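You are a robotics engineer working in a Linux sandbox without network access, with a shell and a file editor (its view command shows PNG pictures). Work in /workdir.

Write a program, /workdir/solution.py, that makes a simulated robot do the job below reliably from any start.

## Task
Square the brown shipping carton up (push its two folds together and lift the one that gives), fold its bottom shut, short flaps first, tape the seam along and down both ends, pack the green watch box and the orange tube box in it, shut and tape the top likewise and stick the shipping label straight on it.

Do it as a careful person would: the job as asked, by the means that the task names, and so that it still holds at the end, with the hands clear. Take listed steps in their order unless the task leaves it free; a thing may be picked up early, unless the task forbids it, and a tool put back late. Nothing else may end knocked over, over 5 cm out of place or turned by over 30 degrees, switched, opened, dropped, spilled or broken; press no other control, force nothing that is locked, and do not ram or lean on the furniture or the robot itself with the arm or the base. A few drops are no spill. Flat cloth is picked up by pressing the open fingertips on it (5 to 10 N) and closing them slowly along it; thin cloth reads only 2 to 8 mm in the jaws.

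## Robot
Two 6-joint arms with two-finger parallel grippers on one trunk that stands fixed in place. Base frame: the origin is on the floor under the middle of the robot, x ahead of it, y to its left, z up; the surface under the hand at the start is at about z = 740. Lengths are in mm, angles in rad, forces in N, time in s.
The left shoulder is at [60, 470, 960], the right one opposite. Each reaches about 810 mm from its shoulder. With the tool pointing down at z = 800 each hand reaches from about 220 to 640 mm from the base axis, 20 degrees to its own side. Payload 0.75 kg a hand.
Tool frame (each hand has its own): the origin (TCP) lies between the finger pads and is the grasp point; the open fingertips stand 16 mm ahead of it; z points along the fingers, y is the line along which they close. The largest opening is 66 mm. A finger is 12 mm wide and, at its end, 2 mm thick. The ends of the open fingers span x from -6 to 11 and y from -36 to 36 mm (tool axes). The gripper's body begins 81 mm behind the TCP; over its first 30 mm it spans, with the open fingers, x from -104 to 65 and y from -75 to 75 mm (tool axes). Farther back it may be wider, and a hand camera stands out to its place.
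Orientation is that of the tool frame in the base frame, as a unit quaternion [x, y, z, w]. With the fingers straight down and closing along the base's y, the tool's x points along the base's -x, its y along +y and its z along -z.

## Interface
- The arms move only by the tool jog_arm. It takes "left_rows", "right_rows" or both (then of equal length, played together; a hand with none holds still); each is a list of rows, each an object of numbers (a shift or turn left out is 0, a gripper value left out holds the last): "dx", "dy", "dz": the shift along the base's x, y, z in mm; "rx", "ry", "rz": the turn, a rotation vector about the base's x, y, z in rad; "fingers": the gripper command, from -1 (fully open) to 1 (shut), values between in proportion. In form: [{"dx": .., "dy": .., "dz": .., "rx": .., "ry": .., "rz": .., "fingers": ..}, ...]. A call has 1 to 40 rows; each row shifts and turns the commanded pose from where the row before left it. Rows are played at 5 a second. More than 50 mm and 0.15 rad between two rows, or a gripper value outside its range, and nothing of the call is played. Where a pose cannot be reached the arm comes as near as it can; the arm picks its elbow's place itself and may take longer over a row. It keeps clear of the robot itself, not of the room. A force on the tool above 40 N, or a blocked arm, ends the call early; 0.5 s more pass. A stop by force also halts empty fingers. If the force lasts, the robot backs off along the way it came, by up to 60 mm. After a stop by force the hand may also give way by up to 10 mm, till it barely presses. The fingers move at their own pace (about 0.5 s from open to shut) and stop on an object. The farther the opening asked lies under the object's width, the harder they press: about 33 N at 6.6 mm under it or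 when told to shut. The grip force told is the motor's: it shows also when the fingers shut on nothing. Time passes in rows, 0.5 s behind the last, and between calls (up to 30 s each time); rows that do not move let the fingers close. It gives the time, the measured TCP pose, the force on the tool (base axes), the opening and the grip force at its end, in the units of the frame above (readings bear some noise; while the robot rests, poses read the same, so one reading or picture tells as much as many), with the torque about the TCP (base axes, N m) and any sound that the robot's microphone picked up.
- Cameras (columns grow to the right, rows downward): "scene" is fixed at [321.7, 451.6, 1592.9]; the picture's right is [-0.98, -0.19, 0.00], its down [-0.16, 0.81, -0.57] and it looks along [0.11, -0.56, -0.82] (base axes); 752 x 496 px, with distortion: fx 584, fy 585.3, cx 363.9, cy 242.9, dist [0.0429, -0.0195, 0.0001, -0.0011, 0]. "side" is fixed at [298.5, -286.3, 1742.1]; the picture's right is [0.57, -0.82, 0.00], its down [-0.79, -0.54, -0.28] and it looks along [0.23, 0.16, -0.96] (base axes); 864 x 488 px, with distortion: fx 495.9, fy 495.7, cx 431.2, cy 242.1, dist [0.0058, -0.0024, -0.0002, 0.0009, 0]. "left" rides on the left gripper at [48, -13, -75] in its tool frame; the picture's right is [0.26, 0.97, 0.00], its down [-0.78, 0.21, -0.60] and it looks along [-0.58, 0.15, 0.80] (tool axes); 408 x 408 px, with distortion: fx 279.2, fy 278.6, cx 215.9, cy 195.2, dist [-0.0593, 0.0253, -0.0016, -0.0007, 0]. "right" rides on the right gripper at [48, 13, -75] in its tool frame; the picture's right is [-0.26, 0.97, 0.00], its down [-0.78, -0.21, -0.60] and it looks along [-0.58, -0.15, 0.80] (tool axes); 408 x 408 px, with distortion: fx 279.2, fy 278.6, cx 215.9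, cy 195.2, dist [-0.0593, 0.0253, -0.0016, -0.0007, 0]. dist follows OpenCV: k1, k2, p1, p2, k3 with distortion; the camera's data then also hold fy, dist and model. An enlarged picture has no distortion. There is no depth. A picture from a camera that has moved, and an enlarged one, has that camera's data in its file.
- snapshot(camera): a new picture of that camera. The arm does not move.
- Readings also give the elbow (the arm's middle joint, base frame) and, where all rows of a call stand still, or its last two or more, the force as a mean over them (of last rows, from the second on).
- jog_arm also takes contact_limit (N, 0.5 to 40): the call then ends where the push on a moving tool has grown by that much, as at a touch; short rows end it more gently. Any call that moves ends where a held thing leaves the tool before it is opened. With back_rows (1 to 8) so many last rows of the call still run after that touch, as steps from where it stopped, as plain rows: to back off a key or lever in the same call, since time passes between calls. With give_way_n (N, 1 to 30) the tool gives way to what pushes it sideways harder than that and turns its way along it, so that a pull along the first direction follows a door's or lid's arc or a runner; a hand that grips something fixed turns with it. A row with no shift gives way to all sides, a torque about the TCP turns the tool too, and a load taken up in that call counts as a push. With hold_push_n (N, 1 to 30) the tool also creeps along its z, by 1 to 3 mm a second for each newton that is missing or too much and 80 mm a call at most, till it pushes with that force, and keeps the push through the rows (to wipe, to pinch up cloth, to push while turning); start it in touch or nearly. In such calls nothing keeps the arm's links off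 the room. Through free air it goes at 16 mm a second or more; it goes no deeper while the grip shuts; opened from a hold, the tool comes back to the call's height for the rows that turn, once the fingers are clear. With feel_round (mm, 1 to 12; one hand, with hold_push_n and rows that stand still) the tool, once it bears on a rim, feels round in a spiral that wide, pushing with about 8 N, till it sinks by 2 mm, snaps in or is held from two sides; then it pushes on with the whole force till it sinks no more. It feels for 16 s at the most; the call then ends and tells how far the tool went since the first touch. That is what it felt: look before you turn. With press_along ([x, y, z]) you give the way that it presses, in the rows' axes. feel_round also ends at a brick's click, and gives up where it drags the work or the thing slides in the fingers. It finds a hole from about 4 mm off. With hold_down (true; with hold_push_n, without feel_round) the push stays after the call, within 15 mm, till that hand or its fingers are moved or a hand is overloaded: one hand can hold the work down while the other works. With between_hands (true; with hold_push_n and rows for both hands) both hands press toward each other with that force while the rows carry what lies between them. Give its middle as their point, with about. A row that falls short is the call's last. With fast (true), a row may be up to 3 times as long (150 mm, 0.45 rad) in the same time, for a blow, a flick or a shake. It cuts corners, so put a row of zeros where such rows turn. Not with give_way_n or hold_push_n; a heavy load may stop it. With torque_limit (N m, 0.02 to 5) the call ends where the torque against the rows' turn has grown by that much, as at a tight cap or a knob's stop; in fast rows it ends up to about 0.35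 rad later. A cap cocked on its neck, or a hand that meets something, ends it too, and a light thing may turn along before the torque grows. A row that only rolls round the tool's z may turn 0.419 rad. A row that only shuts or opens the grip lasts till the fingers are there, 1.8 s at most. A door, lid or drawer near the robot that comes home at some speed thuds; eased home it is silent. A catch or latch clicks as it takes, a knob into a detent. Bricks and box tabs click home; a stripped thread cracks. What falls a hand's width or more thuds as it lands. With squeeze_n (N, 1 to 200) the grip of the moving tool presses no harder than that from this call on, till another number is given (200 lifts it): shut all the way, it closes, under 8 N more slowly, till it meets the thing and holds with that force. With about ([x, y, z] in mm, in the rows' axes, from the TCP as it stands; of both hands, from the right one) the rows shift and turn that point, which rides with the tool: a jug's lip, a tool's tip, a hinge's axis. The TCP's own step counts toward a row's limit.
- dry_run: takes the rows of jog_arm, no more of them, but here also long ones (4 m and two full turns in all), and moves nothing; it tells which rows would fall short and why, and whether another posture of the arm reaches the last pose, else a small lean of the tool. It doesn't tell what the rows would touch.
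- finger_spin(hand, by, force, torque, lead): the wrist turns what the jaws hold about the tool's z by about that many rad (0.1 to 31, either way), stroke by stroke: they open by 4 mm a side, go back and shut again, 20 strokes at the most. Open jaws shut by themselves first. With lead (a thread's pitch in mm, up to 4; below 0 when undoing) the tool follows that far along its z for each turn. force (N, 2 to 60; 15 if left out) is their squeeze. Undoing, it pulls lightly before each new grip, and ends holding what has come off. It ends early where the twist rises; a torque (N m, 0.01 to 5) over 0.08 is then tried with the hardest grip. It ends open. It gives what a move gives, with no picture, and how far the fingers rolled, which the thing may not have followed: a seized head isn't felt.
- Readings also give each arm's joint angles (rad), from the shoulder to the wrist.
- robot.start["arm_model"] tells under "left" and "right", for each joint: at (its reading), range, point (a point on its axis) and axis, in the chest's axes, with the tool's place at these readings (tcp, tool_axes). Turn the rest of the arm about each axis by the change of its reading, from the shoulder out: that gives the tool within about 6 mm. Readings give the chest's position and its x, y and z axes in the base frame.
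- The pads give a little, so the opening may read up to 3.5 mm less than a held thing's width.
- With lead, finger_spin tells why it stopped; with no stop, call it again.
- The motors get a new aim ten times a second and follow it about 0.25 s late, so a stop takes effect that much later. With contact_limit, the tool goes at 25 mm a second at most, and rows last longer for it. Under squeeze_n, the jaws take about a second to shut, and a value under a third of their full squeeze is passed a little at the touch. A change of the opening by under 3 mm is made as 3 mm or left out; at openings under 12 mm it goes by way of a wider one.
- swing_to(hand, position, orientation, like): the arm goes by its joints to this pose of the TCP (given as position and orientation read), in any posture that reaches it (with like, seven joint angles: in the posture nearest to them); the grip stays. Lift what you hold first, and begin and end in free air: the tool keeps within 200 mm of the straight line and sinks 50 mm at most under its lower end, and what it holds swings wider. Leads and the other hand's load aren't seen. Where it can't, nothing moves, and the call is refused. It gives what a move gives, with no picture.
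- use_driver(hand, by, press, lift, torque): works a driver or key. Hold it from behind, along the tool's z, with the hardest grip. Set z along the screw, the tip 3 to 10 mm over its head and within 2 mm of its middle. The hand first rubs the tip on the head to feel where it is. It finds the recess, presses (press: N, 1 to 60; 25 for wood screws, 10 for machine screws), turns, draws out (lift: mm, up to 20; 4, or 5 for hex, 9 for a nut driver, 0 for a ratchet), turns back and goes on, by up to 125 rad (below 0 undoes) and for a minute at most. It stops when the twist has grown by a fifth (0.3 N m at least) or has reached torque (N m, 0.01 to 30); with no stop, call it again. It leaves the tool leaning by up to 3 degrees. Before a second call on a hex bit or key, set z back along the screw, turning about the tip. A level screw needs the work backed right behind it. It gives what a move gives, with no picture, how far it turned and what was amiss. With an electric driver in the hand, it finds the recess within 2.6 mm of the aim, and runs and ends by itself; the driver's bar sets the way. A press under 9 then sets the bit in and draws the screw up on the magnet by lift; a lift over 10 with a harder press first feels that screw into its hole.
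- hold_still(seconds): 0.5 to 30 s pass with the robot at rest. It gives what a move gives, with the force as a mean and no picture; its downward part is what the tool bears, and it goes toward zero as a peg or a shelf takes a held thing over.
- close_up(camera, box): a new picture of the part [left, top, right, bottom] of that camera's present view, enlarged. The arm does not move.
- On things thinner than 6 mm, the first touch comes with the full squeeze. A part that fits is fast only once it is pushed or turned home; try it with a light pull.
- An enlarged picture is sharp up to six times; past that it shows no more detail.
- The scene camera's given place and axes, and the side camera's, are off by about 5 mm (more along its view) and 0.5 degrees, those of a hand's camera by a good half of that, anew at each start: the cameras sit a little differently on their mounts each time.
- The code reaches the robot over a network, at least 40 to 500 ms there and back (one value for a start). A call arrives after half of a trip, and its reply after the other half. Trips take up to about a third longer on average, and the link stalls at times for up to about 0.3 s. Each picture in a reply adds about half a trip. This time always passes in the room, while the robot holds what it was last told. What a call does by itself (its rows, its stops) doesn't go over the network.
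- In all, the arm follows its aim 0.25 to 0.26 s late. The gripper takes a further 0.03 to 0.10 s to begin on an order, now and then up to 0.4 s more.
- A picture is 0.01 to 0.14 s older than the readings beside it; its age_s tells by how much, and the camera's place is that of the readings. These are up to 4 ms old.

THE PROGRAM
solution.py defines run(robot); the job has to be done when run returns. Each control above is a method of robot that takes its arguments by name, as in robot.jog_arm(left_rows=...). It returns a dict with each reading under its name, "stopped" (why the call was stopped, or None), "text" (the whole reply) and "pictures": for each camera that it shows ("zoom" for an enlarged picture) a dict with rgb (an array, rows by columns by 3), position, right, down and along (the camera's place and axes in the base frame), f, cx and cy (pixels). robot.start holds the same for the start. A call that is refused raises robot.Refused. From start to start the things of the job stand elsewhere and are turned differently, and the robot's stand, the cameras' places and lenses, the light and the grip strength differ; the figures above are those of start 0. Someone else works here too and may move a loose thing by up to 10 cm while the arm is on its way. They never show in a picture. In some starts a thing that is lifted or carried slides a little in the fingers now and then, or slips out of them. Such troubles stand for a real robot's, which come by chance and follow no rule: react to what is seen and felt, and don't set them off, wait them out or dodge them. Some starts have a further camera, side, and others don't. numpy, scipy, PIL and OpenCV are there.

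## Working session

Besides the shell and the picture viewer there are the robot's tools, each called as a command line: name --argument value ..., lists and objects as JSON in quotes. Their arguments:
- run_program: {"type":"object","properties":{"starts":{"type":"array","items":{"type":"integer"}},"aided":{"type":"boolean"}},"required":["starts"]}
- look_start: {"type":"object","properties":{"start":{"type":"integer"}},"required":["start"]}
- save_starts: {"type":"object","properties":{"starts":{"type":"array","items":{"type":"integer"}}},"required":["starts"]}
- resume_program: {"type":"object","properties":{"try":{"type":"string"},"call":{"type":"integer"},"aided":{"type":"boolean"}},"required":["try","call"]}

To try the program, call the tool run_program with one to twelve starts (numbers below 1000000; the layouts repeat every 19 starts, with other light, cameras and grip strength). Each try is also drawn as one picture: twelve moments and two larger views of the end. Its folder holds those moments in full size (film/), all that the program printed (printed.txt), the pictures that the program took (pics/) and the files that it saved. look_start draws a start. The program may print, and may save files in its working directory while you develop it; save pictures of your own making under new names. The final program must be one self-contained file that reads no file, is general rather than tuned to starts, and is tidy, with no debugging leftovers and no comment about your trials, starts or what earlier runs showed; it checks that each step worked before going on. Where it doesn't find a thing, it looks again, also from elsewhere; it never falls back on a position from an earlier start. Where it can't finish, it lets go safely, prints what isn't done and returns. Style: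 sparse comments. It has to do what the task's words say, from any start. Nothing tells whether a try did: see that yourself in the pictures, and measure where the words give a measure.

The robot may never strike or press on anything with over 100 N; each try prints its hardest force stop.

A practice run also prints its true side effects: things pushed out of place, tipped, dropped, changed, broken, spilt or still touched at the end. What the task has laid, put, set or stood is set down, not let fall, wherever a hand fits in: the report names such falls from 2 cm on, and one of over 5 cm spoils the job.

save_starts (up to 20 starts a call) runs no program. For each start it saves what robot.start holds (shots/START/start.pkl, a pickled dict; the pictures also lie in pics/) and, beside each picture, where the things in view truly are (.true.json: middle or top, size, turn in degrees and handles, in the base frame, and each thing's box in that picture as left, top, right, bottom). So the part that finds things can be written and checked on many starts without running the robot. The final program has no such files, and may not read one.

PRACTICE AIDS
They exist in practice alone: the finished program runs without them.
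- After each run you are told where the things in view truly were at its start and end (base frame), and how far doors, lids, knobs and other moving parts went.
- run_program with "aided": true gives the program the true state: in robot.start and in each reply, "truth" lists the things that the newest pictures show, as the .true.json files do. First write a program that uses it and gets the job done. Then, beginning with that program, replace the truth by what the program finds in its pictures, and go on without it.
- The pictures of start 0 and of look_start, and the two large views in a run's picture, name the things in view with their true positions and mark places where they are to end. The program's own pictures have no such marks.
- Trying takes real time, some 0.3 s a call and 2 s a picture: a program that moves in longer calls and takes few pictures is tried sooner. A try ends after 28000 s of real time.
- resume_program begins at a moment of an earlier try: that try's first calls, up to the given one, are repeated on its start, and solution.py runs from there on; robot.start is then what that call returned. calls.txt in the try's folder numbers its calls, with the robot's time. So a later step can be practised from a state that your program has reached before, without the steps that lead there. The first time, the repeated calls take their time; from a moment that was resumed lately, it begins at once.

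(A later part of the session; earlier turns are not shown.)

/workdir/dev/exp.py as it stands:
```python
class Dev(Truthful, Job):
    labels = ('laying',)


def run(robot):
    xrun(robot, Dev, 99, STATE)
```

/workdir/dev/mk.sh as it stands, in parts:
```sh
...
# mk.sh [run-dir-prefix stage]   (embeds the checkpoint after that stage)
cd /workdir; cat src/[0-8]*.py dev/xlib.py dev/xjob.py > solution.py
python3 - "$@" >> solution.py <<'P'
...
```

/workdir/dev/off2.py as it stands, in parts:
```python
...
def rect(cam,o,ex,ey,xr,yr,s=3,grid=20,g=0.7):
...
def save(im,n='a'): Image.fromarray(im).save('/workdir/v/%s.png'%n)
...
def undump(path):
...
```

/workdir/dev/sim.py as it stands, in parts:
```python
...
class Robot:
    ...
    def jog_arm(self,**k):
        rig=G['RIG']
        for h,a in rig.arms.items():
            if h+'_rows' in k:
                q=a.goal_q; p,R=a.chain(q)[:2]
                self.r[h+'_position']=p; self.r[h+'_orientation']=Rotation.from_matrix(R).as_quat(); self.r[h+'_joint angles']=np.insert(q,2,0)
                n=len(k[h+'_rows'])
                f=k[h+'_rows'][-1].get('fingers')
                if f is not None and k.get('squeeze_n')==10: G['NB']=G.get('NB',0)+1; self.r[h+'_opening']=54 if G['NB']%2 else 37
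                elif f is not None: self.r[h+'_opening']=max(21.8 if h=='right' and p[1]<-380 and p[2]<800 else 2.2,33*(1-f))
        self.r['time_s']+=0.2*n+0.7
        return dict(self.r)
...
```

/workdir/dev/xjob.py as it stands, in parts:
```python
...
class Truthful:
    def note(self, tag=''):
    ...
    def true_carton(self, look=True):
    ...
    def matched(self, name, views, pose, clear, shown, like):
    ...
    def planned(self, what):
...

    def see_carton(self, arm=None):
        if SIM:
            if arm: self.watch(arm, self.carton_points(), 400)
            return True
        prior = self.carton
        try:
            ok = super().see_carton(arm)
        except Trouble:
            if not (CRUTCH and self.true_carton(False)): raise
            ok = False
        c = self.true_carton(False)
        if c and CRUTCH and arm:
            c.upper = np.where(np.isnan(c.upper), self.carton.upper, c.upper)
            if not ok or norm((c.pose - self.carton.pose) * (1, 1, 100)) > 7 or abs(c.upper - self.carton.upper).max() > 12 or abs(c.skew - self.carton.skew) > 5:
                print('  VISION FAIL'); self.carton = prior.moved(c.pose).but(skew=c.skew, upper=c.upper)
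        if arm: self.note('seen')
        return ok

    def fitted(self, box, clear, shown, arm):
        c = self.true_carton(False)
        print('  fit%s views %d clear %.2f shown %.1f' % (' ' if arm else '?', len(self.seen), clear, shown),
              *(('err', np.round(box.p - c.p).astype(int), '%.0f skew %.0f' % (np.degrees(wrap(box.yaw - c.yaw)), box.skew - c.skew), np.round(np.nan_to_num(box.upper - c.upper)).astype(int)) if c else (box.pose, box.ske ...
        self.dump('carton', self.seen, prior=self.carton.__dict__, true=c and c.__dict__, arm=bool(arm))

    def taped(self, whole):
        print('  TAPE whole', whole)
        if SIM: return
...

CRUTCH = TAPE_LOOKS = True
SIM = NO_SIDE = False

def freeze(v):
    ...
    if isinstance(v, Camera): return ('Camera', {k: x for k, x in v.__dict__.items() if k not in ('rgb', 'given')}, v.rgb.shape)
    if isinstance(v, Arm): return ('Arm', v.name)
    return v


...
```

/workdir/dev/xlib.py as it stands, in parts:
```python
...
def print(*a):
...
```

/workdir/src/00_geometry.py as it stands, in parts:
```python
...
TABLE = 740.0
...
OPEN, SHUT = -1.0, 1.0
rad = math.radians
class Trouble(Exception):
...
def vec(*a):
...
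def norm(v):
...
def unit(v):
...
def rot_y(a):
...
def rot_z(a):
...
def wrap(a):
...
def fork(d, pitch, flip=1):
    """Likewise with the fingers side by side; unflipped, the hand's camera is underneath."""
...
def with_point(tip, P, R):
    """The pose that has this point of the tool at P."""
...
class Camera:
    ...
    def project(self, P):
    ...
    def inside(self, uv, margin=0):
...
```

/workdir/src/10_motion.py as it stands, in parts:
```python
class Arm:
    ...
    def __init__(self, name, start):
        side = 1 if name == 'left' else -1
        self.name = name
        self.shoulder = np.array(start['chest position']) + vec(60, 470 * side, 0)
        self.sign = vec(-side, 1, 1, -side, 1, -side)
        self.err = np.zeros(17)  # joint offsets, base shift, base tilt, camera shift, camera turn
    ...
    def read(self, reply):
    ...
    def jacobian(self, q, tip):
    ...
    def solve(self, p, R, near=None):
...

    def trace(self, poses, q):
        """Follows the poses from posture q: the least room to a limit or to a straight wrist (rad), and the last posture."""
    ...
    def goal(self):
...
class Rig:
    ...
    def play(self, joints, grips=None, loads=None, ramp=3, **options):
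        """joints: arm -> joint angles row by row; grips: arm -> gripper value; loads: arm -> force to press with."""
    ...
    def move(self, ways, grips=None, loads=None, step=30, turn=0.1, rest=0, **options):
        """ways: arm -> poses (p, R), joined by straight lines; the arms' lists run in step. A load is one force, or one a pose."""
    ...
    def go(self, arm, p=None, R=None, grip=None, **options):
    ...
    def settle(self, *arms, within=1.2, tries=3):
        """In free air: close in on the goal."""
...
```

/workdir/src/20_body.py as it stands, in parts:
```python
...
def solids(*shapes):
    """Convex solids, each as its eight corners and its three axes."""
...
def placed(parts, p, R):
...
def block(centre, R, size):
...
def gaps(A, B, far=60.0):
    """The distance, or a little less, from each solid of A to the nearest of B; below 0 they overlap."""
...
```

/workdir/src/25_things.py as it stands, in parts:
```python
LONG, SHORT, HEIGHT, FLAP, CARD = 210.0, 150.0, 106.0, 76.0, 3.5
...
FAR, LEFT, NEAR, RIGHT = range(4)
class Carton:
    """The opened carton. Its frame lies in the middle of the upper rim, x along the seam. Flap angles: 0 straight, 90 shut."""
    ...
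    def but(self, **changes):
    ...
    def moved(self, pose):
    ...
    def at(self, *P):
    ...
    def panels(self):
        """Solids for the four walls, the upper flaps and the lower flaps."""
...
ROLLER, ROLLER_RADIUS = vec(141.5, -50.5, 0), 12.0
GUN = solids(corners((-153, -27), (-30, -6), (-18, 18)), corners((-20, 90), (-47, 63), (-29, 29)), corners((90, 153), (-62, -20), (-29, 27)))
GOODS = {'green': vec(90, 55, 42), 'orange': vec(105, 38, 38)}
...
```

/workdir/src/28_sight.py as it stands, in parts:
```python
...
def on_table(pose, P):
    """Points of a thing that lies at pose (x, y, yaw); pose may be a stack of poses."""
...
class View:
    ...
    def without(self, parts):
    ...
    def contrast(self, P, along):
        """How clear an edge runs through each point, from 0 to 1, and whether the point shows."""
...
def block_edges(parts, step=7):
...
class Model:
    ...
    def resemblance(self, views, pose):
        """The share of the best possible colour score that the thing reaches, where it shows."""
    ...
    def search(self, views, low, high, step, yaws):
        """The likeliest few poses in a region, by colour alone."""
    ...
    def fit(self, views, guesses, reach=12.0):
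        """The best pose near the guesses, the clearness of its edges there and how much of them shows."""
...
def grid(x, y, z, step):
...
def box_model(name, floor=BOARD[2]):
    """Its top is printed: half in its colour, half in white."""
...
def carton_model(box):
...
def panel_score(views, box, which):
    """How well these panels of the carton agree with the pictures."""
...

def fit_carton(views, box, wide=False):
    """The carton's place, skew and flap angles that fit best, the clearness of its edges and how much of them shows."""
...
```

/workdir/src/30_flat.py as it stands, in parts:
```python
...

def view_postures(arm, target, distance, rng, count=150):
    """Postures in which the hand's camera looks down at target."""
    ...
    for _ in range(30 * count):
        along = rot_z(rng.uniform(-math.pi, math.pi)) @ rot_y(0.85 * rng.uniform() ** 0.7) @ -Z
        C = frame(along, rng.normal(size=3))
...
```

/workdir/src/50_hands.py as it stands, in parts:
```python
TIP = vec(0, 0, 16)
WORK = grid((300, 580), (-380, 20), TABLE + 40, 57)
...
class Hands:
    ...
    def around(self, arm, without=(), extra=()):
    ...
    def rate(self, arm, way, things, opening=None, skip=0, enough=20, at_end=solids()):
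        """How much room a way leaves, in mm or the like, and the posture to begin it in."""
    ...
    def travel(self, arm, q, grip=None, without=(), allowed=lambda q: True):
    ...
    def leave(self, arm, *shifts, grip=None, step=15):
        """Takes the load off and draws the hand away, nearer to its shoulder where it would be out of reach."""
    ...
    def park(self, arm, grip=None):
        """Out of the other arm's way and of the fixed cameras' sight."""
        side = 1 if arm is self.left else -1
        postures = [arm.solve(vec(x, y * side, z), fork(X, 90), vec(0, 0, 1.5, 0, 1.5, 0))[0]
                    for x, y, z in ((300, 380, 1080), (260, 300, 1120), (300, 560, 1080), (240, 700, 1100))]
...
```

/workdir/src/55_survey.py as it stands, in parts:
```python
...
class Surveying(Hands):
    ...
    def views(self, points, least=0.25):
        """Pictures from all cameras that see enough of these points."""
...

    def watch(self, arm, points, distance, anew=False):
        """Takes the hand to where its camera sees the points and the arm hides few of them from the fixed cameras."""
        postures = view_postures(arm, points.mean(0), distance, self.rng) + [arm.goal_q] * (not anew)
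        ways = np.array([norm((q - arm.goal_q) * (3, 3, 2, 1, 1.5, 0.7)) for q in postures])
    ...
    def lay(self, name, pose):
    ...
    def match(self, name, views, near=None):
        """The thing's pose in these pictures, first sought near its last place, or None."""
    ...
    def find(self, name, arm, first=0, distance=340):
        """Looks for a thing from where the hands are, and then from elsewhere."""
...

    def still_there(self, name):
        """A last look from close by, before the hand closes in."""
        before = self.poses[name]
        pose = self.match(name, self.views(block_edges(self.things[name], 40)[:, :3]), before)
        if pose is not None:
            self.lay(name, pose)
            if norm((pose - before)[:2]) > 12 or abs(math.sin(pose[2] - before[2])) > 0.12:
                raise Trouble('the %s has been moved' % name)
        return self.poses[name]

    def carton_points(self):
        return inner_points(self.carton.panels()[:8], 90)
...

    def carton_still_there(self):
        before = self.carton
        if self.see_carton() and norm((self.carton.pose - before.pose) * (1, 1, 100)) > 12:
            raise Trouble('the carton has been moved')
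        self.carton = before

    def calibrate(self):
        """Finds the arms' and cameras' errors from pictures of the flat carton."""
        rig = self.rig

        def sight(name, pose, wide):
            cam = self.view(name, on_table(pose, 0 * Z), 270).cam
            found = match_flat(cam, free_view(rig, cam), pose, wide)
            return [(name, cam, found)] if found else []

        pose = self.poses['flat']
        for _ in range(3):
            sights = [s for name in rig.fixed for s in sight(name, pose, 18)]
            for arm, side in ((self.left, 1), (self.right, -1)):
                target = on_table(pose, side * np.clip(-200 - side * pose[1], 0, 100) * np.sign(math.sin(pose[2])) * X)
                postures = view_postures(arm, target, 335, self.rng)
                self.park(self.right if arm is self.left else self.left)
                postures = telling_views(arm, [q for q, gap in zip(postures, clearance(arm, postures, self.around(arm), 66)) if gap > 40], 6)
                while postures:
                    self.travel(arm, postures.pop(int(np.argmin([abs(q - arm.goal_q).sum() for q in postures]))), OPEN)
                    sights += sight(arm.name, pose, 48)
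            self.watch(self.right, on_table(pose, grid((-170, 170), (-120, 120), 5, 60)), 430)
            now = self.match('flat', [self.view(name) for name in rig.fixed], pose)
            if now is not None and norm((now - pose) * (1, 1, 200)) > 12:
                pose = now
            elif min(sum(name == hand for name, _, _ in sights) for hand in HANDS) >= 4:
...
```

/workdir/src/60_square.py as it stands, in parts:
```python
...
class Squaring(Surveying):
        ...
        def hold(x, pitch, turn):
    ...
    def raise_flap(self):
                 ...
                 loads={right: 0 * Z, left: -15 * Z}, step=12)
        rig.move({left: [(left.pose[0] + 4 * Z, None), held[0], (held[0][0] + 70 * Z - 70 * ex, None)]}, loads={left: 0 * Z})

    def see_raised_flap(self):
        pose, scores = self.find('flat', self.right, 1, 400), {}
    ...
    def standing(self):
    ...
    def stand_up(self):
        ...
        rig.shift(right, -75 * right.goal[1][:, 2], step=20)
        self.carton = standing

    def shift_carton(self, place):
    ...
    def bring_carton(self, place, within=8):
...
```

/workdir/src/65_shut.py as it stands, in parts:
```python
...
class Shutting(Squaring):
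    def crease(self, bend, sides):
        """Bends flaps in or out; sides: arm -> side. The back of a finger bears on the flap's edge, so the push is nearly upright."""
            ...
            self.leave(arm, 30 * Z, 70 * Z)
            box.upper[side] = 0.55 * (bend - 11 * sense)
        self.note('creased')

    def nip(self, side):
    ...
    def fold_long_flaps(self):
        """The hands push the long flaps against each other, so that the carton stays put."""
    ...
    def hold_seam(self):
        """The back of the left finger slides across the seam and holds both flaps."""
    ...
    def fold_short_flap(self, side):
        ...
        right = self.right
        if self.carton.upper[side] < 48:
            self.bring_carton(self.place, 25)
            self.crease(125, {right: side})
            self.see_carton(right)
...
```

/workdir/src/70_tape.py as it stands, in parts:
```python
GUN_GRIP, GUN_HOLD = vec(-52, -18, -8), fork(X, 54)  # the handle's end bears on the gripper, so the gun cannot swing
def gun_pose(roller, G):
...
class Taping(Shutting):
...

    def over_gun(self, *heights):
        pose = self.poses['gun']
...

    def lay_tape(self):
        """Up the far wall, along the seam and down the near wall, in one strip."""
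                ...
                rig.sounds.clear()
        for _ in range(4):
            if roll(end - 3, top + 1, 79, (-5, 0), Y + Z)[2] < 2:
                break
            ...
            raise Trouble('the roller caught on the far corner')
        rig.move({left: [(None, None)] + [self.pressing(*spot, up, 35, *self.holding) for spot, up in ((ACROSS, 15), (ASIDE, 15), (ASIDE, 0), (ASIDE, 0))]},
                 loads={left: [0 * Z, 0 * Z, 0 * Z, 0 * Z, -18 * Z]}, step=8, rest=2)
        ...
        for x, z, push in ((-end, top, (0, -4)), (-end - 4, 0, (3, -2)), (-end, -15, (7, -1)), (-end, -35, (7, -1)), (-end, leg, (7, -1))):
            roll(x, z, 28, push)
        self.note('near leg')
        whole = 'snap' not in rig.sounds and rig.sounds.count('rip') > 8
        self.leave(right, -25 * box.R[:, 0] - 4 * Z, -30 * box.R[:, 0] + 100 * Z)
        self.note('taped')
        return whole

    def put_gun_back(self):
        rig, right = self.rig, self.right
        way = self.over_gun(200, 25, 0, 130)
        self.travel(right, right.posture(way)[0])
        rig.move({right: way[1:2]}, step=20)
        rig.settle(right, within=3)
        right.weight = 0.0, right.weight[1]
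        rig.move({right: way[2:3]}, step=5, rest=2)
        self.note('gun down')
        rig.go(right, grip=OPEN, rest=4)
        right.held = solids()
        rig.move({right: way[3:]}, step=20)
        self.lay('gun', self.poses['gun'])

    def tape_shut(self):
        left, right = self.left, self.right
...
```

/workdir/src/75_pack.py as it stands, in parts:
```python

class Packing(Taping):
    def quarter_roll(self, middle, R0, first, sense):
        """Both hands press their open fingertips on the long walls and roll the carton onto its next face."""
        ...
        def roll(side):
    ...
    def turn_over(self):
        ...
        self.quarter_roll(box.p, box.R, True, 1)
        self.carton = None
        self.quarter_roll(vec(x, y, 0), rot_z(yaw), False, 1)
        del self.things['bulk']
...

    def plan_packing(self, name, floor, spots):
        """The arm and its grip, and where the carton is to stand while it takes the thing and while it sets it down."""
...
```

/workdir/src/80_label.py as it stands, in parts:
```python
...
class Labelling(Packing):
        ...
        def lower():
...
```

```bash
cd /workdir; cat > dev/ed.py <<'E'
def sub(f,a,b,n=1):
    import glob
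    f=glob.glob('/workdir/src/%s*'%f)[0] if f[0].isdigit() else '/workdir/'+f
    s=open(f).read(); assert a in s,(f,a); open(f,'w').write(s.replace(a,b) if n==0 else s.replace(a,b,n))
def between(f,a,b,new):
    import glob
    f=glob.glob('/workdir/src/%s*'%f)[0] if f[0].isdigit() else '/workdir/'+f
    s=open(f).read(); i=s.index(a); j=len(s) if b is None else s.index(b,i+1); open(f,'w').write(s[:i]+new+s[j:])
E
python3 - <<'E'
exec(open('/workdir/dev/ed.py').read())
sub('10',"    def trace(self, poses, q):",'''    def shifted(self, q, d):
        """The posture with the TCP shifted by d and the wrist's joints as they are."""
        q, p = q.copy(), self.place(q)[0] + d
        for _ in range(6):
            q[:3] += np.linalg.solve(self.jacobian(q, 0 * Z)[:, :3], p - self.place(q)[0])
        return q

    def trace(self, poses, q):''')
between('70','    def over_gun','    def lay_tape','''    def over_gun(self, heights):
        """Postures above the gun's handle. The wrist is nearly straight there, so it keeps its bend."""
        right, pose = self.right, self.poses['gun']
        grip = gun_pose(on_table(pose, ROLLER + 29 * Z), rot_z(pose[2]))
        q, room = max((right.solve(*grip, vec(0, 0.3, 2, 0.5 * s, 0.5 * s, 0)) for s in (-1, 1)), key=lambda t: min(t[1], 0.1))
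        if room < 0:
            raise Trouble('the tape gun is out of reach')
        return [right.shifted(q, up * Z) for up in heights]

    def take_gun(self):
        rig, right = self.rig, self.right
        self.find('gun', right, 1, 380)
        way = self.over_gun((130, 105, 80, 60, 45, 34, 24, 15, 7, 0))
        self.travel(right, way[0], OPEN)
        self.still_there('gun')
        for part in (way[1:5], way[5:]):
            rig.play({right: part})
            rig.settle(right)
        rig.go(right, grip=SHUT, rest=4)
        if not 17 < right.opening < 27:
            raise Trouble('the tape gun was missed')
        right.held = placed(GUN, -GUN_HOLD.T @ GUN_GRIP, GUN_HOLD.T)
        right.weight = 4.0, GUN_HOLD.T @ (vec(10, 0, 0) - GUN_GRIP)
        right.tip = GUN_HOLD.T @ (ROLLER - GUN_GRIP)
        del self.things['gun']
        rig.play({right: way[::-1]})
        self.note('gun')

''')
between('70','    def put_gun_back','    def tape_shut','''    def put_gun_back(self):
        rig, right = self.rig, self.right
        way = self.over_gun((130, 110, 90, 70, 52, 37, 25, 20, 15, 10, 5, 0))
        self.travel(right, way[0])
        rig.play({right: way[1:7]})
        rig.settle(right, within=3)
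        right.weight = 0.0, right.weight[1]
        rig.play({right: way[7:] + way[-1:] * 2})
        self.note('gun down')
        rig.go(right, grip=OPEN, rest=4)
        right.held = solids()
        rig.play({right: way[::-1]})
        self.lay('gun', self.poses['gun'])

''')
between('70',"        for _ in range(4):\n            if roll(end - 3","        rig.move({left: [(None, None)] + [self.pressing",'''        roll(end - 3, top + 6, 79, (-5, 0), Y + Z)
        for up in range(6, 30, 4):
            if roll(end - 28, top + up, 76, (-3, 0), Y + 0.7 * Z)[0] > -3:
                break
        roll(70, top, np.interp(70, (cross, end), (tilt + 8, 72)), (-2, -8))
        if (right.point - box.p) @ box.R[:, 0] > 78:
            raise Trouble('the roller caught on the far corner')
''')
sub('70',"""            roll(x, z, 28, push)
        self.note('near leg')
        whole = 'snap' not in rig.sounds and rig.sounds.count('rip') > 8
""","""            whole = 'snap' not in rig.sounds and rig.sounds.count('rip') > 8
            roll(x, z, 28, push)
        self.note('near leg')
""")
# looks
between('55','    def still_there','    def carton_points','''    def still_there(self, name):
        """A last look from close by, before the hand closes in."""
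        before = self.poses[name]
        pose = self.match(name, self.views(block_edges(self.things[name], 40)[:, :3]), before)
        if pose is not None and (norm((pose - before)[:2]) > 9 or abs(math.sin(pose[2] - before[2])) > 0.12):
            self.lay(name, pose)
            raise Trouble('the %s has been moved' % name)

''')
sub('60',"(held[0][0] + 70 * Z - 70 * ex, None)]}, loads={left: 0 * Z})\n","(held[0][0] + 70 * Z - 70 * ex, None)]}, loads={left: 0 * Z})\n        self.park(left)\n")
sub('60',"        self.carton = standing\n","        self.carton = standing.but(R=rot_z(standing.yaw + 0.08), skew=8)\n")
sub('65',"            box.upper[side] = 0.55 * (bend - 11 * sense)\n","            box.upper[side] = 0.55 * (bend - 11 * sense)\n        box.skew *= 0.4\n")
between('28','def fit_carton',None,'''def fit_carton(views, box, wide=False, bends=True):
    """The carton's place, skew and flap angles that fit best, the clearness of its edges and how much of them shows."""
    def place(box, guesses, reach):
        pose, clear, shown = carton_model(box).fit(views, guesses, reach)
        return box.moved(pose), clear, shown

    def bend(side, angles):
        def score(a):
            return panel_score(views, box.but(upper=np.where(np.arange(4) == side, a, box.upper)), [4 + side]) - min(25, 0.6 * abs(a - expected.upper[side]))
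        box.upper[side] = max(angles, key=score)

    expected = box
    loose = bends and max(box.lower[LEFT], box.upper[LEFT]) < 80
    guesses = carton_model(box).search(views, box.p - 130, box.p + 130, 12, box.yaw + np.radians(np.arange(-40, 41, 8))) if wide else []
    box, clear, shown = max((place(box.but(skew=box.skew + d), [box.pose] + guesses, 27) for d in ((0, -6, 6) if loose else (0,))), key=lambda fit: fit[1])
    if bends:
        for side in (LEFT, RIGHT):
            bend(side, [*range(-60, 61, 4)] + [90] * int(expected.upper[side] > 80))
        if box.upper[[LEFT, RIGHT]].max() < 80:
            for side in (FAR, NEAR):
                bend(side, range(-20, 113, 4))
        if loose:
            box.skew = max(box.skew + np.arange(-4, 5), key=lambda a: panel_score(views, box.but(skew=a), np.r_[0:4, 8:12]))
        box, clear, shown = place(box, [box.pose], 9)
    return box, clear, shown
''')
E
cat > /tmp/t6.py <<'E'
exec(open('/workdir/dev/off2.py').read())
import time
for f in sorted(glob.glob(sys.argv[1])):
    d=undump(f)
    if not d['arm'] or not d['true']: continue
    t=Carton(**d['true']); pr=Carton(**d['prior']); t0=time.time()
    b,clear,shown=fit_carton(d['views'],pr)
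    print(f[14:21],'%.2f %.1f'%(clear,shown),np.round(b.p-t.p).astype(int)[:2],'%.0f %.0f'%(np.degrees(wrap(b.yaw-t.yaw)),b.skew-t.skew),np.round(np.nan_to_num(b.upper-t.upper)).astype(int),'%.1fs'%(time.time()-t0))
E
python3 /tmp/t6.py 'runs/056_start[02]/d*_carton.pkl'
```

```text
0/d016_ 0.44 2.8 [ 0 -1] -1 -2 [0 4 4 0] 2.1s
0/d018_ 0.42 2.8 [ 0 -2] 1 2 [ 0  1  0 -1] 2.0s
0/d020_ 0.47 3.0 [0 0] -1 -0 [ 0  1  0 -1] 2.0s
0/d022_ 0.49 2.9 [0 0] -1 -1 [ 2  1 -2 -1] 1.9s
0/d024_ 0.49 3.0 [ 0 -1] -0 0 [-2  1 -2 -1] 1.9s
0/d026_ 0.47 2.9 [ 0 -2] -0 0 [-2 -1  4 -1] 1.8s
0/d028_ 0.42 2.1 [ 1 -1] -0 1 [0 4 2 0] 0.8s
0/d031_ 0.40 3.0 [ 1 -2] 1 2 [0 3 0 0] 0.8s
0/d033_ 0.42 2.2 [ 0 -1] -0 -0 [0 2 0 0] 0.8s
0/d036_ 0.35 3.0 [ 0 -1] -0 0 [  0 -34   0   0] 0.8s
0/d040_ 0.47 2.9 [ 1 -1] -1 -0 [ 0 -1  0 -1] 1.1s
0/d042_ 0.49 2.9 [ 1 -1] -1 -0 [ 0  0  0 -1] 1.2s
0/d046_ 0.49 2.3 [1 0] -1 -0 [ 0 -1  0 -2] 1.2s
0/d047_ 0.50 3.0 [ 0 -1] -0 -0 [ 0 -1  0 -2] 1.2s
0/d050_ 0.49 3.0 [ 0 -1] -1 -0 [ 0 -1  0 -2] 1.1s
0/d052_ 0.50 2.9 [ 0 -1] -0 -0 [ 0 -1  0 -2] 1.1s
0/d054_ 0.48 2.9 [ 0 -1] -0 -0 [-1 -1  0 -2] 1.1s
0/d056_ 0.49 2.9 [ 0 -1] -0 -0 [ 1 -1  0 -2] 1.1s
0/d058_ 0.50 2.9 [ 0 -1] -0 -0 [-3 -1 -2 -2] 1.0s
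0/d060_ 0.48 2.9 [-1 -1] -1 -0 [-3 -1  3 -2] 1.0s
0/d062_ 0.45 2.1 [ 0 -1] -0 -0 [ 0  3 -6  0] 0.7s
0/d065_ 0.43 3.0 [ 0 -1] -1 -0 [1 3 0 0] 0.8s
0/d067_ 0.46 2.2 [ 0 -1] -0 0 [ 0  2 -1  0] 0.7s
0/d070_ 0.36 3.0 [-1 -1] -0 0 [  1 -34   1 -30] 0.9s
2/d016_ 0.37 2.8 [ 0 -1] -1 -2 [ 0  0  0 -1] 2.1s
2/d018_ 0.44 2.8 [ 0 -1] 1 0 [ 2  1  0 -1] 2.0s
2/d020_ 0.46 2.9 [ 0 -1] 1 -0 [-1  1  0 -1] 2.0s
2/d022_ 0.50 3.0 [ 0 -1] 0 0 [-1  1  0 -1] 1.9s
2/d024_ 0.48 2.9 [ 0 -1] 1 0 [ 0  1 -2 -1] 2.0s
2/d026_ 0.47 3.0 [0 0] 0 0 [ 0  1 -2 -1] 2.0s
2/d028_ 0.38 2.6 [ 0 -1] 2 2 [-2  3  2  0] 0.8s
```

```bash
cd /workdir; cat > /tmp/t7.py <<'E'
exec(open('/workdir/dev/off2.py').read())
d=undump('runs/056_start0/d009_leaflet.pkl'); pose=d['pose']
o=on_table(pose,vec(-96,0,0)); ex=rot_z(pose[2])@-Y; ey=rot_z(pose[2])@unit(vec(176,0,265))
best=[]
for v in d['views']:
    P=np.array([o+a*ex+b*ey for a in (-200,0,200) for b in (10,150,300)]); u=v.cam.project(P)
    best.append(v.cam.inside(u).mean()**2*cv2.contourArea(cv2.convexHull(u.astype(np.float32))))
v=d['views'][int(np.argmax(best))]
save(rect(v.cam,o,ex,ey,(-215,215),(-5,325),2.2,0,1.0))
E
python3 /tmp/t7.py
```

```text
(no output)
```

View /workdir/v/a.png

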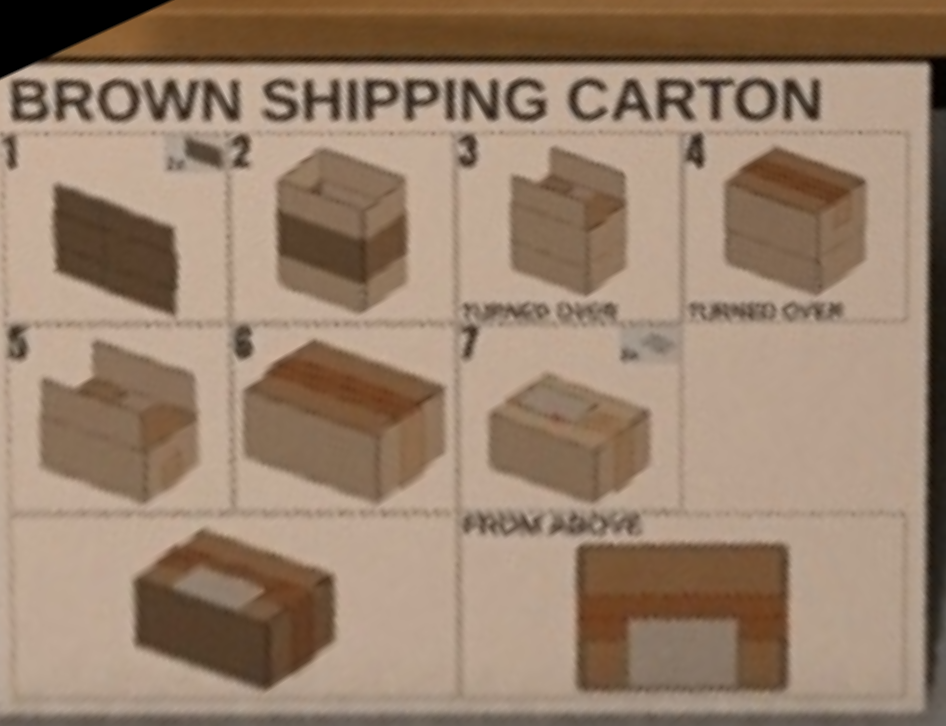

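```bash
cd /workdir; python3 - <<'E'
exec(open('/workdir/dev/ed.py').read())
sub('28','''        def score(a):
            return panel_score(views, box.but(upper=np.where(np.arange(4) == side, a, box.upper)), [4 + side]) - min(25, 0.6 * abs(a - expected.upper[side]))
''','''        def score(a):
            tape = 2 * max(0, sum(c.sum() for c in tape_edge(views, box, 2 - side))) if a == 90 else 0
            return tape + panel_score(views, box.but(upper=np.where(np.arange(4) == side, a, box.upper)), [4 + side]) - min(25, 0.6 * abs(a - expected.upper[side]))
''')
sub('28','def fit_carton','''def tape_edge(views, box, sign):
    """For each view, how well an edge of the tape shows from point to point beside the seam."""
    for view in views:
        P = np.array([[box.at(x, sign * y, CARD) for x in range(-99, 100, 6)] for y in range(20, 29)])
        clear, free = view.contrast(P, box.R[:, 0])
        yield max((clear - 0.17) * free, key=np.sum)


def fit_carton''')
E
cat > /tmp/t8.py <<'E'
exec(open('/workdir/dev/off2.py').read())
for n in (28,31,36,62,65,70):
    d=undump('runs/056_start0/d%03d_carton.pkl'%n); b,c,s=fit_carton(d['views'],Carton(**d['prior']))
    e=np.array([np.max(list(tape_edge(d['views'],b,s)),0) for s in (1,-1)])
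    print(n,b.upper,*[''.join(str(max(0,int(10*v))) for v in r) for r in e])
E
python3 /tmp/t8.py
```

```text
28 [90. 90. 92. 90.] 0100000000000000000000000000021100 0000000000000010000000000000000000
31 [90.2 90.  90.  90. ] 0000000000000000000000000000000066 0000000000000000000000000000000066
36 [90.1 90.  90.  90. ] 7777776666777777776677777777777777 7777777666677777776677677766777777
62 [92. 90. 86. 90.] 0000100000000000000000000000000000 0000000000000000100000010000000000
65 [92. 90. 90. 90.] 0000000000000000000000000000000066 0000000000000000000000010000000066
70 [91.2 90.  91.  90. ] 6766677767777777777777677777776777 7676676667777777777777777777777777
```

```bash
cd /workdir; python3 - <<'E'
exec(open('/workdir/dev/ed.py').read())
between('55','    def see_carton','    def calibrate','''    def see_carton(self, arm, bends=True):
        """Measures the opened carton; the hand goes to look, and looks again from elsewhere if need be."""
        for attempt in range(5):
            points = self.carton_points()
            self.watch(arm, np.vstack([points, WORK[::3]]) if attempt > 1 else points, 400 + 20 * attempt, attempt > 0)
            self.seen = self.views(points)
            for wide in (False, True):
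                box, clear, shown = fit_carton(self.seen, self.carton, wide, bends)
                self.fitted(box, clear, shown, arm)
                if clear > 0.31 - 0.02 * attempt and shown > 0.6:
                    self.carton = box
                    return
        raise Trouble('the carton is not to be seen standing')

    def fitted(self, *found):
        pass

    def carton_still_there(self):
        self.seen = self.views(self.carton_points())
        box, clear, shown = fit_carton(self.seen, self.carton, bends=False)
        self.fitted(box, clear, shown, None)
        if shown > 0.5 and (clear < 0.2 or norm((box.pose - self.carton.pose) * (1, 1, 100)) > 10):
            raise Trouble('the carton has been moved')

''')
between('70','    def tape_shut',None,'''    def tape_shows(self):
        for attempt in range(2):
            if attempt:
                self.watch(self.right, self.carton_points(), 350, True)
                self.seen = self.views(self.carton_points())
            if (np.max([edge for sign in (1, -1) for edge in tape_edge(self.seen, self.carton, sign)], 0) > 0.2).all():
                return True
        return False

    def tape_shut(self):
        left, right = self.left, self.right
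        for strip in range(3):
            self.bring_carton(self.place, 25)
            if self.carton.lower[LEFT] < 45 and self.carton.upper[LEFT] < 12:
                self.crease(55, {right: LEFT})
                self.see_carton(right)
            self.fold_long_flaps()
            self.hold_seam()
            self.take_gun()
            whole = self.lay_tape()
            self.put_gun_back()
            self.leave(left, 30 * Z, 70 * Z + 40 * Y)
            self.park(left)
            self.see_carton(right)
            shows = self.tape_shows()
            self.taped(whole, shows)
            if self.carton.upper.min() > 80 and whole + shows >= (1 if strip else 2):
                return
        raise Trouble('the tape does not run all along the seam')

    def taped(self, *what):
        pass
''')
between('75','    def plan_packing',None,'''    def grips(self, name, tilts):
        """Ways to hold a box by its long sides, as poses in its own frame, the better ones first."""
        for along, cost in ((-12, 0), (0, 0), (12, 2), (-20, 4)):
            for tilt in tilts:
                yield with_point(TIP, vec(along, 0, GOODS[name][2] / 2 - 15), fork(-X, 90 - tilt)), cost

    def plan_packing(self, name, floor, spots):
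        """The arm and its grip, and where the carton is to stand while it takes the box and while it sets it down."""
        cartons, best = [self.carton] + [self.carton.moved(place) for place in self.free_places()], (-99, None)
        for arm in (self.left, self.right):
            for grip, cost in self.grips(name, (18, 24, 12, 6)):
                if best[0] > 7 - cost:
                    break
                takes = [min(10, self.taking(arm, name, grip, carton)[0]) for carton in cartons]
                if max(takes) < 0:
                    continue
                for j, under in enumerate(cartons):
                    put = self.putting(arm, name, grip, under, floor, spots(arm))[0]
                    for i, take in enumerate(takes):
                        worth = min(take, put) - cost - 3 * (i > 0) - 3 * (i != j) - 0.1 * (i + j)
                        if min(take, put) >= 0 and worth > best[0] and (i == j or (arm is self.left and j > 0)):
                            best = worth, (arm, grip, cartons[i], under)
        self.planned((name, round(best[0], 1), best[1] and (best[1][0].name, best[1][1][0], best[1][1][1][:, 2], best[1][2].pose, best[1][3].pose)))
        return best[1]

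    def taking(self, arm, name, grip, carton):
        pose, things = self.poses[name], self.around(arm, (name, 'arm', 'carton'), [carton.panels()])
        centre = on_table(pose, (self.floors[name] + GOODS[name][2] / 2) * Z)
        ways = [[(centre + B @ grip[0] + up * Z, B @ grip[1]) for up in (75, 40, 0)] for B in (rot_z(pose[2]), rot_z(pose[2] + math.pi))]
        return max(((*self.rate(arm, way, things, min(66, GOODS[name][1] + 14)), way) for way in ways), key=lambda t: t[0])

    def putting(self, arm, name, grip, carton, floor, spots):
        size, held, tried = GOODS[name], arm.held, []
        arm.held = placed(block(np.zeros(3), np.eye(3), size), -grip[1].T @ grip[0], grip[1].T)
        for x, y, yaw in spots:
            centre, B = carton.at(x, y, 0) * (1, 1, 0) + (floor + size[2] / 2) * Z, carton.R @ rot_z(rad(yaw))
            way = [(centre + B @ grip[0] + up * Z, B @ grip[1]) for up in (945 - floor, 60, 0)]
            tried.append((*self.rate(arm, way, carton.panels()[:8], size[1] + 6, enough=10), way, arm.held))
        arm.held = held
        return max(tried, key=lambda t: t[0])

    def check_grip(self, arm, name):
        if abs(arm.opening - GOODS[name][1] + 1.5) > 4:
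            raise Trouble('the %s box is not in the hand' % name)

    def grasp(self, arm, name, grip):
        rig = self.rig
        arm.tip = np.zeros(3)
        _, q, way = self.taking(arm, name, grip, self.carton)
        self.travel(arm, q, max(OPEN, 1 - (GOODS[name][1] + 14) / 33))
        self.still_there(name)
        for pose in way[1:]:
            rig.move({arm: [pose]}, step=12)
            rig.settle(arm)
        rig.go(arm, grip=SHUT, rest=7, squeeze_n=10)
        self.note('gripped')
        self.check_grip(arm, name)
        self.hold(arm, self.things.pop(name))
        self.carried = arm, name, way
        return way

    def set_down(self, arm, name, way):
        """Lowers the held box to the last of these poses, and comes back without it."""
        rig = self.rig
        rig.move({arm: way[:-1]}, step=15)
        rig.settle(arm)
        rig.move({arm: [(way[-1][0] + 12 * Z, way[-1][1])]}, step=10)
        self.note('low')
        rig.move({arm: [(way[-1][0] - 4 * Z, None)]}, step=3, rest=2)
        self.note('set')
        rig.go(arm, grip=1 - (GOODS[name][1] + 8) / 33, rest=3, squeeze_n=200)
        arm.held, self.carried = solids(), None
        rig.move({arm: way[-2::-1]}, step=15)
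        self.note('packed')

    def pull_clear(self, name, more=solids()):
        """Sets a box that is hemmed in down where there is more room round it."""
        tried = [(self.taking(arm, name, grip, self.carton)[0] - cost, arm, grip) for arm in (self.left, self.right) for grip, cost in self.grips(name, (32, 18, 0))]
        room, arm, grip = max(tried, key=lambda t: t[0])
        if room < -6:
            raise Trouble('no hand can take the %s box' % name)
        board, raised = self.things['board'], self.floors[name] > 0
        others = np.concatenate([self.around(arm, (name, 'table', 'arm') + ('board',) * raised), more])
        _, q, way = self.taking(arm, name, grip, self.carton)

        def worth(d):
            middle = on_table(self.poses[name], 5 * Z) + d
            if middle[0] < self.edge + 50 or arm.trace([(p + d, R) for p, R in way], q)[0] < 0.03:
                return -99
            if raised and gaps(block(middle, np.eye(3), (4, 4, 4)), board)[0] > 0:
                return -99
            return gaps(placed(self.things[name], d, np.eye(3)), others)[0] - 0.15 * norm(d)

        d = max(grid((-90, 90), (-90, 90), 0, 15), key=worth)
        self.planned(('pull', name, round(room), d))
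        self.grasp(arm, name, grip)
        self.set_down(arm, name, [(way[-1][0] + shift, way[-1][1]) for shift in (14 * Z, d + 14 * Z, d)])
        self.leave(arm, 60 * Z)
        self.lay(name, self.poses[name] + d)

    def see_inside(self, name):
        """The box's place in the carton's frame, or None if it is not in there."""
        self.see_carton(self.right)
        box = self.carton
        for attempt in range(2):
            points = box.p + grid((-70, 70), (-40, 40), -50, 35) @ box.R.T
            self.watch(self.right, points, 300, attempt > 0, steep=True)
            views, fits = self.views(points), []
            for floor in {INSIDE, INSIDE + GOODS['green'][2] * (name == 'orange')}:
                model, above = box_model(name, floor), box.panels()[:8]
                above[:, :8, 2] = np.maximum(above[:, :8, 2], TABLE + floor + GOODS[name][2])
                shown = [view.without(above) for view in views]
                pose, clear, _ = model.fit(shown, model.search(shown, box.p - (85, 55, 0), box.p + (85, 55, 0), 9, np.radians(range(0, 360, 15))))
                like = model.resemblance(shown, pose)
                self.matched(name, shown, pose, clear, _, like)
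                fits += [(like * clear, pose)] * int(like > 0.3 and clear > 0.25)
            if fits:
                return (on_table(max(fits, key=lambda fit: fit[0])[1], 0 * Z) - box.p) @ box.R
        return None

    def pack(self, name, floor, spots):
        rig = self.rig
        if name in self.tried and self.see_inside(name) is not None:
            return self.see_inside(name)
        for _ in range(3):
            self.park(self.right)
            self.find(name, self.left, 1, 280)
            self.park(self.left)
            plan = self.plan_packing(name, floor, spots)
            if plan:
                break
            self.pull_clear(name)
        else:
            raise Trouble('no hand can put the %s box into the carton' % name)
        arm, grip, aside, under = plan
        self.bring_carton(aside.pose)
        way = self.grasp(arm, name, grip)
        self.tried.add(name)
        rig.move({arm: way[:1]}, step=15, rest=3)
        self.note('lifted')
        self.check_grip(arm, name)
        if under is not aside:
            self.travel(arm, arm.solve(vec(340, 260, 980), arm.goal[1])[0])
            self.check_grip(arm, name)
            self.bring_carton(under.pose)
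        _, q, way, arm.held = self.putting(arm, name, grip, self.carton, floor, spots(arm))
        self.travel(arm, q)
        self.check_grip(arm, name)
        self.carton_still_there()
        rig.settle(arm)
        self.set_down(arm, name, way)
        self.park(self.left)
        spot = self.see_inside(name)
        if spot is None:
            raise Trouble('the %s box is not in the carton' % name)
        return spot

    def free_places(self):
        """Places for the carton, from as near to the left arm as the things allow towards the right."""
        things, places = np.concatenate([s for name, s in self.things.items() if name != 'table']), []
        for x in (max(self.edge + 115, 370), max(self.edge + 80, 305)):
            ys = [y for y in range(-50, -330, -5) if gaps(block(vec(x, y, TABLE + 50), np.eye(3), (217, 157, 90)), things)[0] > 12]
            places += [(x, y, 0.0) for y in (ys[:1] if places else ys[::9][:4])]
        return places

    def packed(self, name):
        self.things.pop(name, None)
        self.poses.pop(name, None)

    def pack_green(self):
        """The boxes go one on the other in the middle, where the short flaps pass them."""
        self.stack = self.pack('green', TABLE + INSIDE, lambda arm: [(x, y * arm.side, yaw * arm.side) for yaw in (90, 105) for y in (-17, -8) for x in (0, -6)])
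        self.packed('green')

    def pack_orange(self):
        x, y, _ = self.stack
        self.pack('orange', TABLE + INSIDE + GOODS['green'][2], lambda arm: [(x, np.clip(y, -8, 8), 90 * arm.side)])
        self.packed('orange')
''')
sub('75','class Packing(Taping):\n','INSIDE = 6  # the height of the carton\'s floor\n\n\nclass Packing(Taping):\n')
sub('10',"        side = 1 if name == 'left' else -1\n        self.name = name\n","        self.name = name\n        self.side = side = 1 if name == 'left' else -1\n")
sub('50',"        side = 1 if arm is self.left else -1\n        postures = [arm.solve(vec(x, y * side, z)","        postures = [arm.solve(vec(x, y * arm.side, z)")
sub('50',"        self.carton = None\n","        self.carton = self.carried = None\n        self.tried = set()\n")
sub('55',"def watch(self, arm, points, distance, anew=False):","def watch(self, arm, points, distance, anew=False, steep=False):")
sub('55',"self.rng) + [arm.goal_q] * (not anew)","self.rng, 0.4 if steep else 0.85) + [arm.goal_q] * (not anew and not steep)")
sub('30',"def view_postures(arm, target, distance, rng, count=150):","def view_postures(arm, target, distance, rng, lean=0.85, count=150):")
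sub('30',"rot_y(0.85 * rng","rot_y(lean * rng")
sub('65',"        if self.carton.upper[side] < 48:\n            self.bring_carton(self.place, 25)\n","        if self.carton.upper[side] < 48:\n            self.bring_carton(self.place, 20)\n")
between('dev/xjob.py',"    def see_carton(self, arm=None):","    def fitted",'''    def carton_still_there(self):
        if not SIM: super().carton_still_there()

    def tape_shows(self):
        return SIM or super().tape_shows()

    def lay_tape(self):
        return super().lay_tape() or SIM

    def see_inside(self, name):
        if SIM: return vec(0, -12, 0)
        spot = super().see_inside(name); print('  inside', name, spot); return spot

    def see_carton(self, arm, bends=True):
        if SIM: return self.watch(arm, self.carton_points(), 400)
        prior, ok = self.carton, True
        try:
            super().see_carton(arm, bends)
        except Trouble:
            if not (CRUTCH and self.true_carton(False)): raise
            ok = False
        c = self.true_carton(False)
        if c:
            c.upper = np.where(np.isnan(c.upper), self.carton.upper, c.upper)
            if not ok or norm((c.pose - self.carton.pose) * (1, 1, 100)) > 7 or abs(c.upper - self.carton.upper).max() > 14 or abs(c.skew - self.carton.skew) > 5:
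                print('  VISION FAIL')
                if CRUTCH: self.carton = prior.moved(c.pose).but(skew=c.skew, upper=c.upper)
        self.note('seen')

''')
between('dev/xjob.py',"    def taped(self, whole):","SIM = NO_SIDE",'''    def taped(self, *what):
        print('  TAPE', what)


CRUTCH = False
''')
sub('dev/xjob.py',"    if isinstance(v, Arm): return ('Arm', v.name)\n","    if isinstance(v, Arm): return ('Arm', v.name)\n    if isinstance(v, tuple) and v and isinstance(v[0], Arm): return None\n")
sub('dev/sim.py',"""G['NB']=G.get('NB',0)+1; self.r[h+'_opening']=54 if G['NB']%2 else 37""","""self.r[h+'_opening']=54 if self.r[h+'_opening']>60 else 37""")
E
dev/mk.sh; time dev/simall "1 8 9 10 11 15 16 2"; for i in 1 8 9 10 11 15 16 2; do echo "# $i"; grep -E "planned|TROUBLE|== end|Error" /tmp/sim_$i.log | cut -c1-200; done; grep -A4 "choose left \(peel\|lower\)" /tmp/sim_{8,15}.log | cut -c1-220
```

```text
# 1
  planned (np.float64(11.040856929811696), array([ 455.  , -185.  ,   -1.71]))
  planned ('green', -99, None)
  planned ('pull', 'green', 4, array([-75., -15.,   0.]))
  planned ('green', 6.5, ('left', array([-7.06,  0.  , 21.22]), array([-0.31, -0.  , -0.95]), array([370., -95.,   0.]), array([305., -50.,   0.])))
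  planned ('orange', 10.0, ('left', array([-7.06,  0.  , 19.22]), array([-0.31, -0.  , -0.95]), array([305., -50.,   0.]), array([305., -50.,   0.])))
TROUBLE the left hand has no room
# 8
  planned (np.float64(5.544256810122803), array([ 455.  , -245.  ,   -1.59]))
  planned (np.float64(5.544256810122803), array([ 455.  , -245.  ,   -1.59]))
  planned (np.float64(5.544256810122803), array([ 455.  , -245.  ,   -1.59]))
  planned ('green', np.float64(-1.8), ('left', array([-5.49,  0.  , 20.62]), array([-0.41, -0.  , -0.91]), array([ 370., -125.,    0.]), array([ 315., -100.,    0.])))
  planned ('orange', 6.2, ('right', array([-7.06,  0.  , 19.22]), array([-0.31, -0.  , -0.95]), array([ 370., -235.,    0.]), array([ 370., -235.,    0.])))
TROUBLE the left hand has no room
# 9
  planned (np.float64(7.662641453276365), array([ 440.  , -185.  ,   -1.47]))
  planned ('green', 3.2, ('left', array([-7.06,  0.  , 21.22]), array([-0.31, -0.  , -0.95]), array([ 370., -140.,    0.]), array([315., -50.,   0.])))
  planned ('orange', np.float64(-1.2), ('left', array([15.33,  0.  , 19.65]), array([-0.21, -0.  , -0.98]), array([315., -50.,   0.]), array([315., -50.,   0.])))
== end t=812 calls 399 cpu 11
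# 10
  planned (np.float64(7.455840173352755), array([ 440.  , -155.  ,   -1.47]))
  planned ('green', 6.5, ('left', array([-7.06,  0.  , 21.22]), array([-0.31, -0.  , -0.95]), array([370., -95.,   0.]), array([315., -50.,   0.])))
  planned ('orange', 10.0, ('left', array([-7.06,  0.  , 19.22]), array([-0.31, -0.  , -0.95]), array([315., -50.,   0.]), array([315., -50.,   0.])))
== end t=813 calls 390 cpu 11
# 11
  planned (np.float64(7.662641453276251), array([ 440.  , -200.  ,   -1.47]))
  planned ('green', 6.5, ('left', array([-7.06,  0.  , 21.22]), array([-0.31, -0.  , -0.95]), array([370., -95.,   0.]), array([305., -55.,   0.])))
  planned ('orange', np.float64(2.5), ('left', array([16.94,  0.  , 19.22]), array([-0.31, -0.  , -0.95]), array([305., -55.,   0.]), array([305., -55.,   0.])))
TROUBLE the left hand has no room
# 15
  planned (np.float64(7.92294441902206), array([ 500.  , -230.  ,   -1.59]))
  planned ('green', np.float64(0.6), ('left', array([-7.06,  0.  , 21.22]), array([-0.31, -0.  , -0.95]), array([399., -95.,   0.]), array([365., -60.,   0.])))
  planned ('orange', 10.0, ('left', array([-5.49,  0.  , 18.62]), array([-0.41, -0.  , -0.91]), array([365., -60.,   0.]), array([365., -60.,   0.])))
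TROUBLE the left hand has no room
# 16
  planned (np.float64(7.455840173352783), array([ 440.  , -140.  ,   -1.47]))
  planned ('green', 6.5, ('left', array([-7.06,  0.  , 21.22]), array([-0.31, -0.  , -0.95]), array([370., -95.,   0.]), array([315., -50.,   0.])))
  planned ('orange', 10.0, ('left', array([-7.06,  0.  , 19.22]), array([-0.31, -0.  , -0.95]), array([315., -50.,   0.]), array([315., -50.,   0.])))
TROUBLE the left hand has no room
# 2
  planned ('green', np.float64(3.7), ('left', array([-7.06,  0.  , 21.22]), array([-0.31, -0.  , -0.95]), array([399., -95.,   0.]), array([365., -50.,   0.])))
  planned ('orange', np.float64(4.8), ('left', array([15.33,  0.  , 19.65]), array([-0.21, -0.  , -0.98]), array([365., -50.,   0.]), array([365., -50.,   0.])))
== end t=783 calls 379 cpu 11
/tmp/sim_8.log:  choose left peel room -15.6 (-1,) [ 1.2   1.08  1.12  1.64 -1.22  0.59]
/tmp/sim_8.log-     pose 0 [446.44  -4.68 819.14] q [ 1.2   1.08  1.12  1.64 -1.22  0.59] room 0.14 part 10 gap -15.6 to [370.   -48.25 795.  ] trunk 10 43.3
/tmp/sim_8.log-     pose 1 [506.     2.63 819.14] q [ 1.09  1.15  0.98  1.62 -1.13  0.5 ] room 0.07 part 7 gap -14.8 to [370.   -88.   849.75] trunk 0 50.0
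/tmp/sim_8.log-TROUBLE the left hand has no room
/tmp/sim_8.log-GAVE UP the left hand has no room
--
/tmp/sim_15.log:  choose left peel room -100.0 (1,) [ 0.75  0.74  1.96 -2.74  0.89  1.4 ]
/tmp/sim_15.log-TROUBLE the left hand has no room
/tmp/sim_15.log-GAVE UP the left hand has no room
real	0m51.416s
user	1m35.402s
sys	0m0.528s
```

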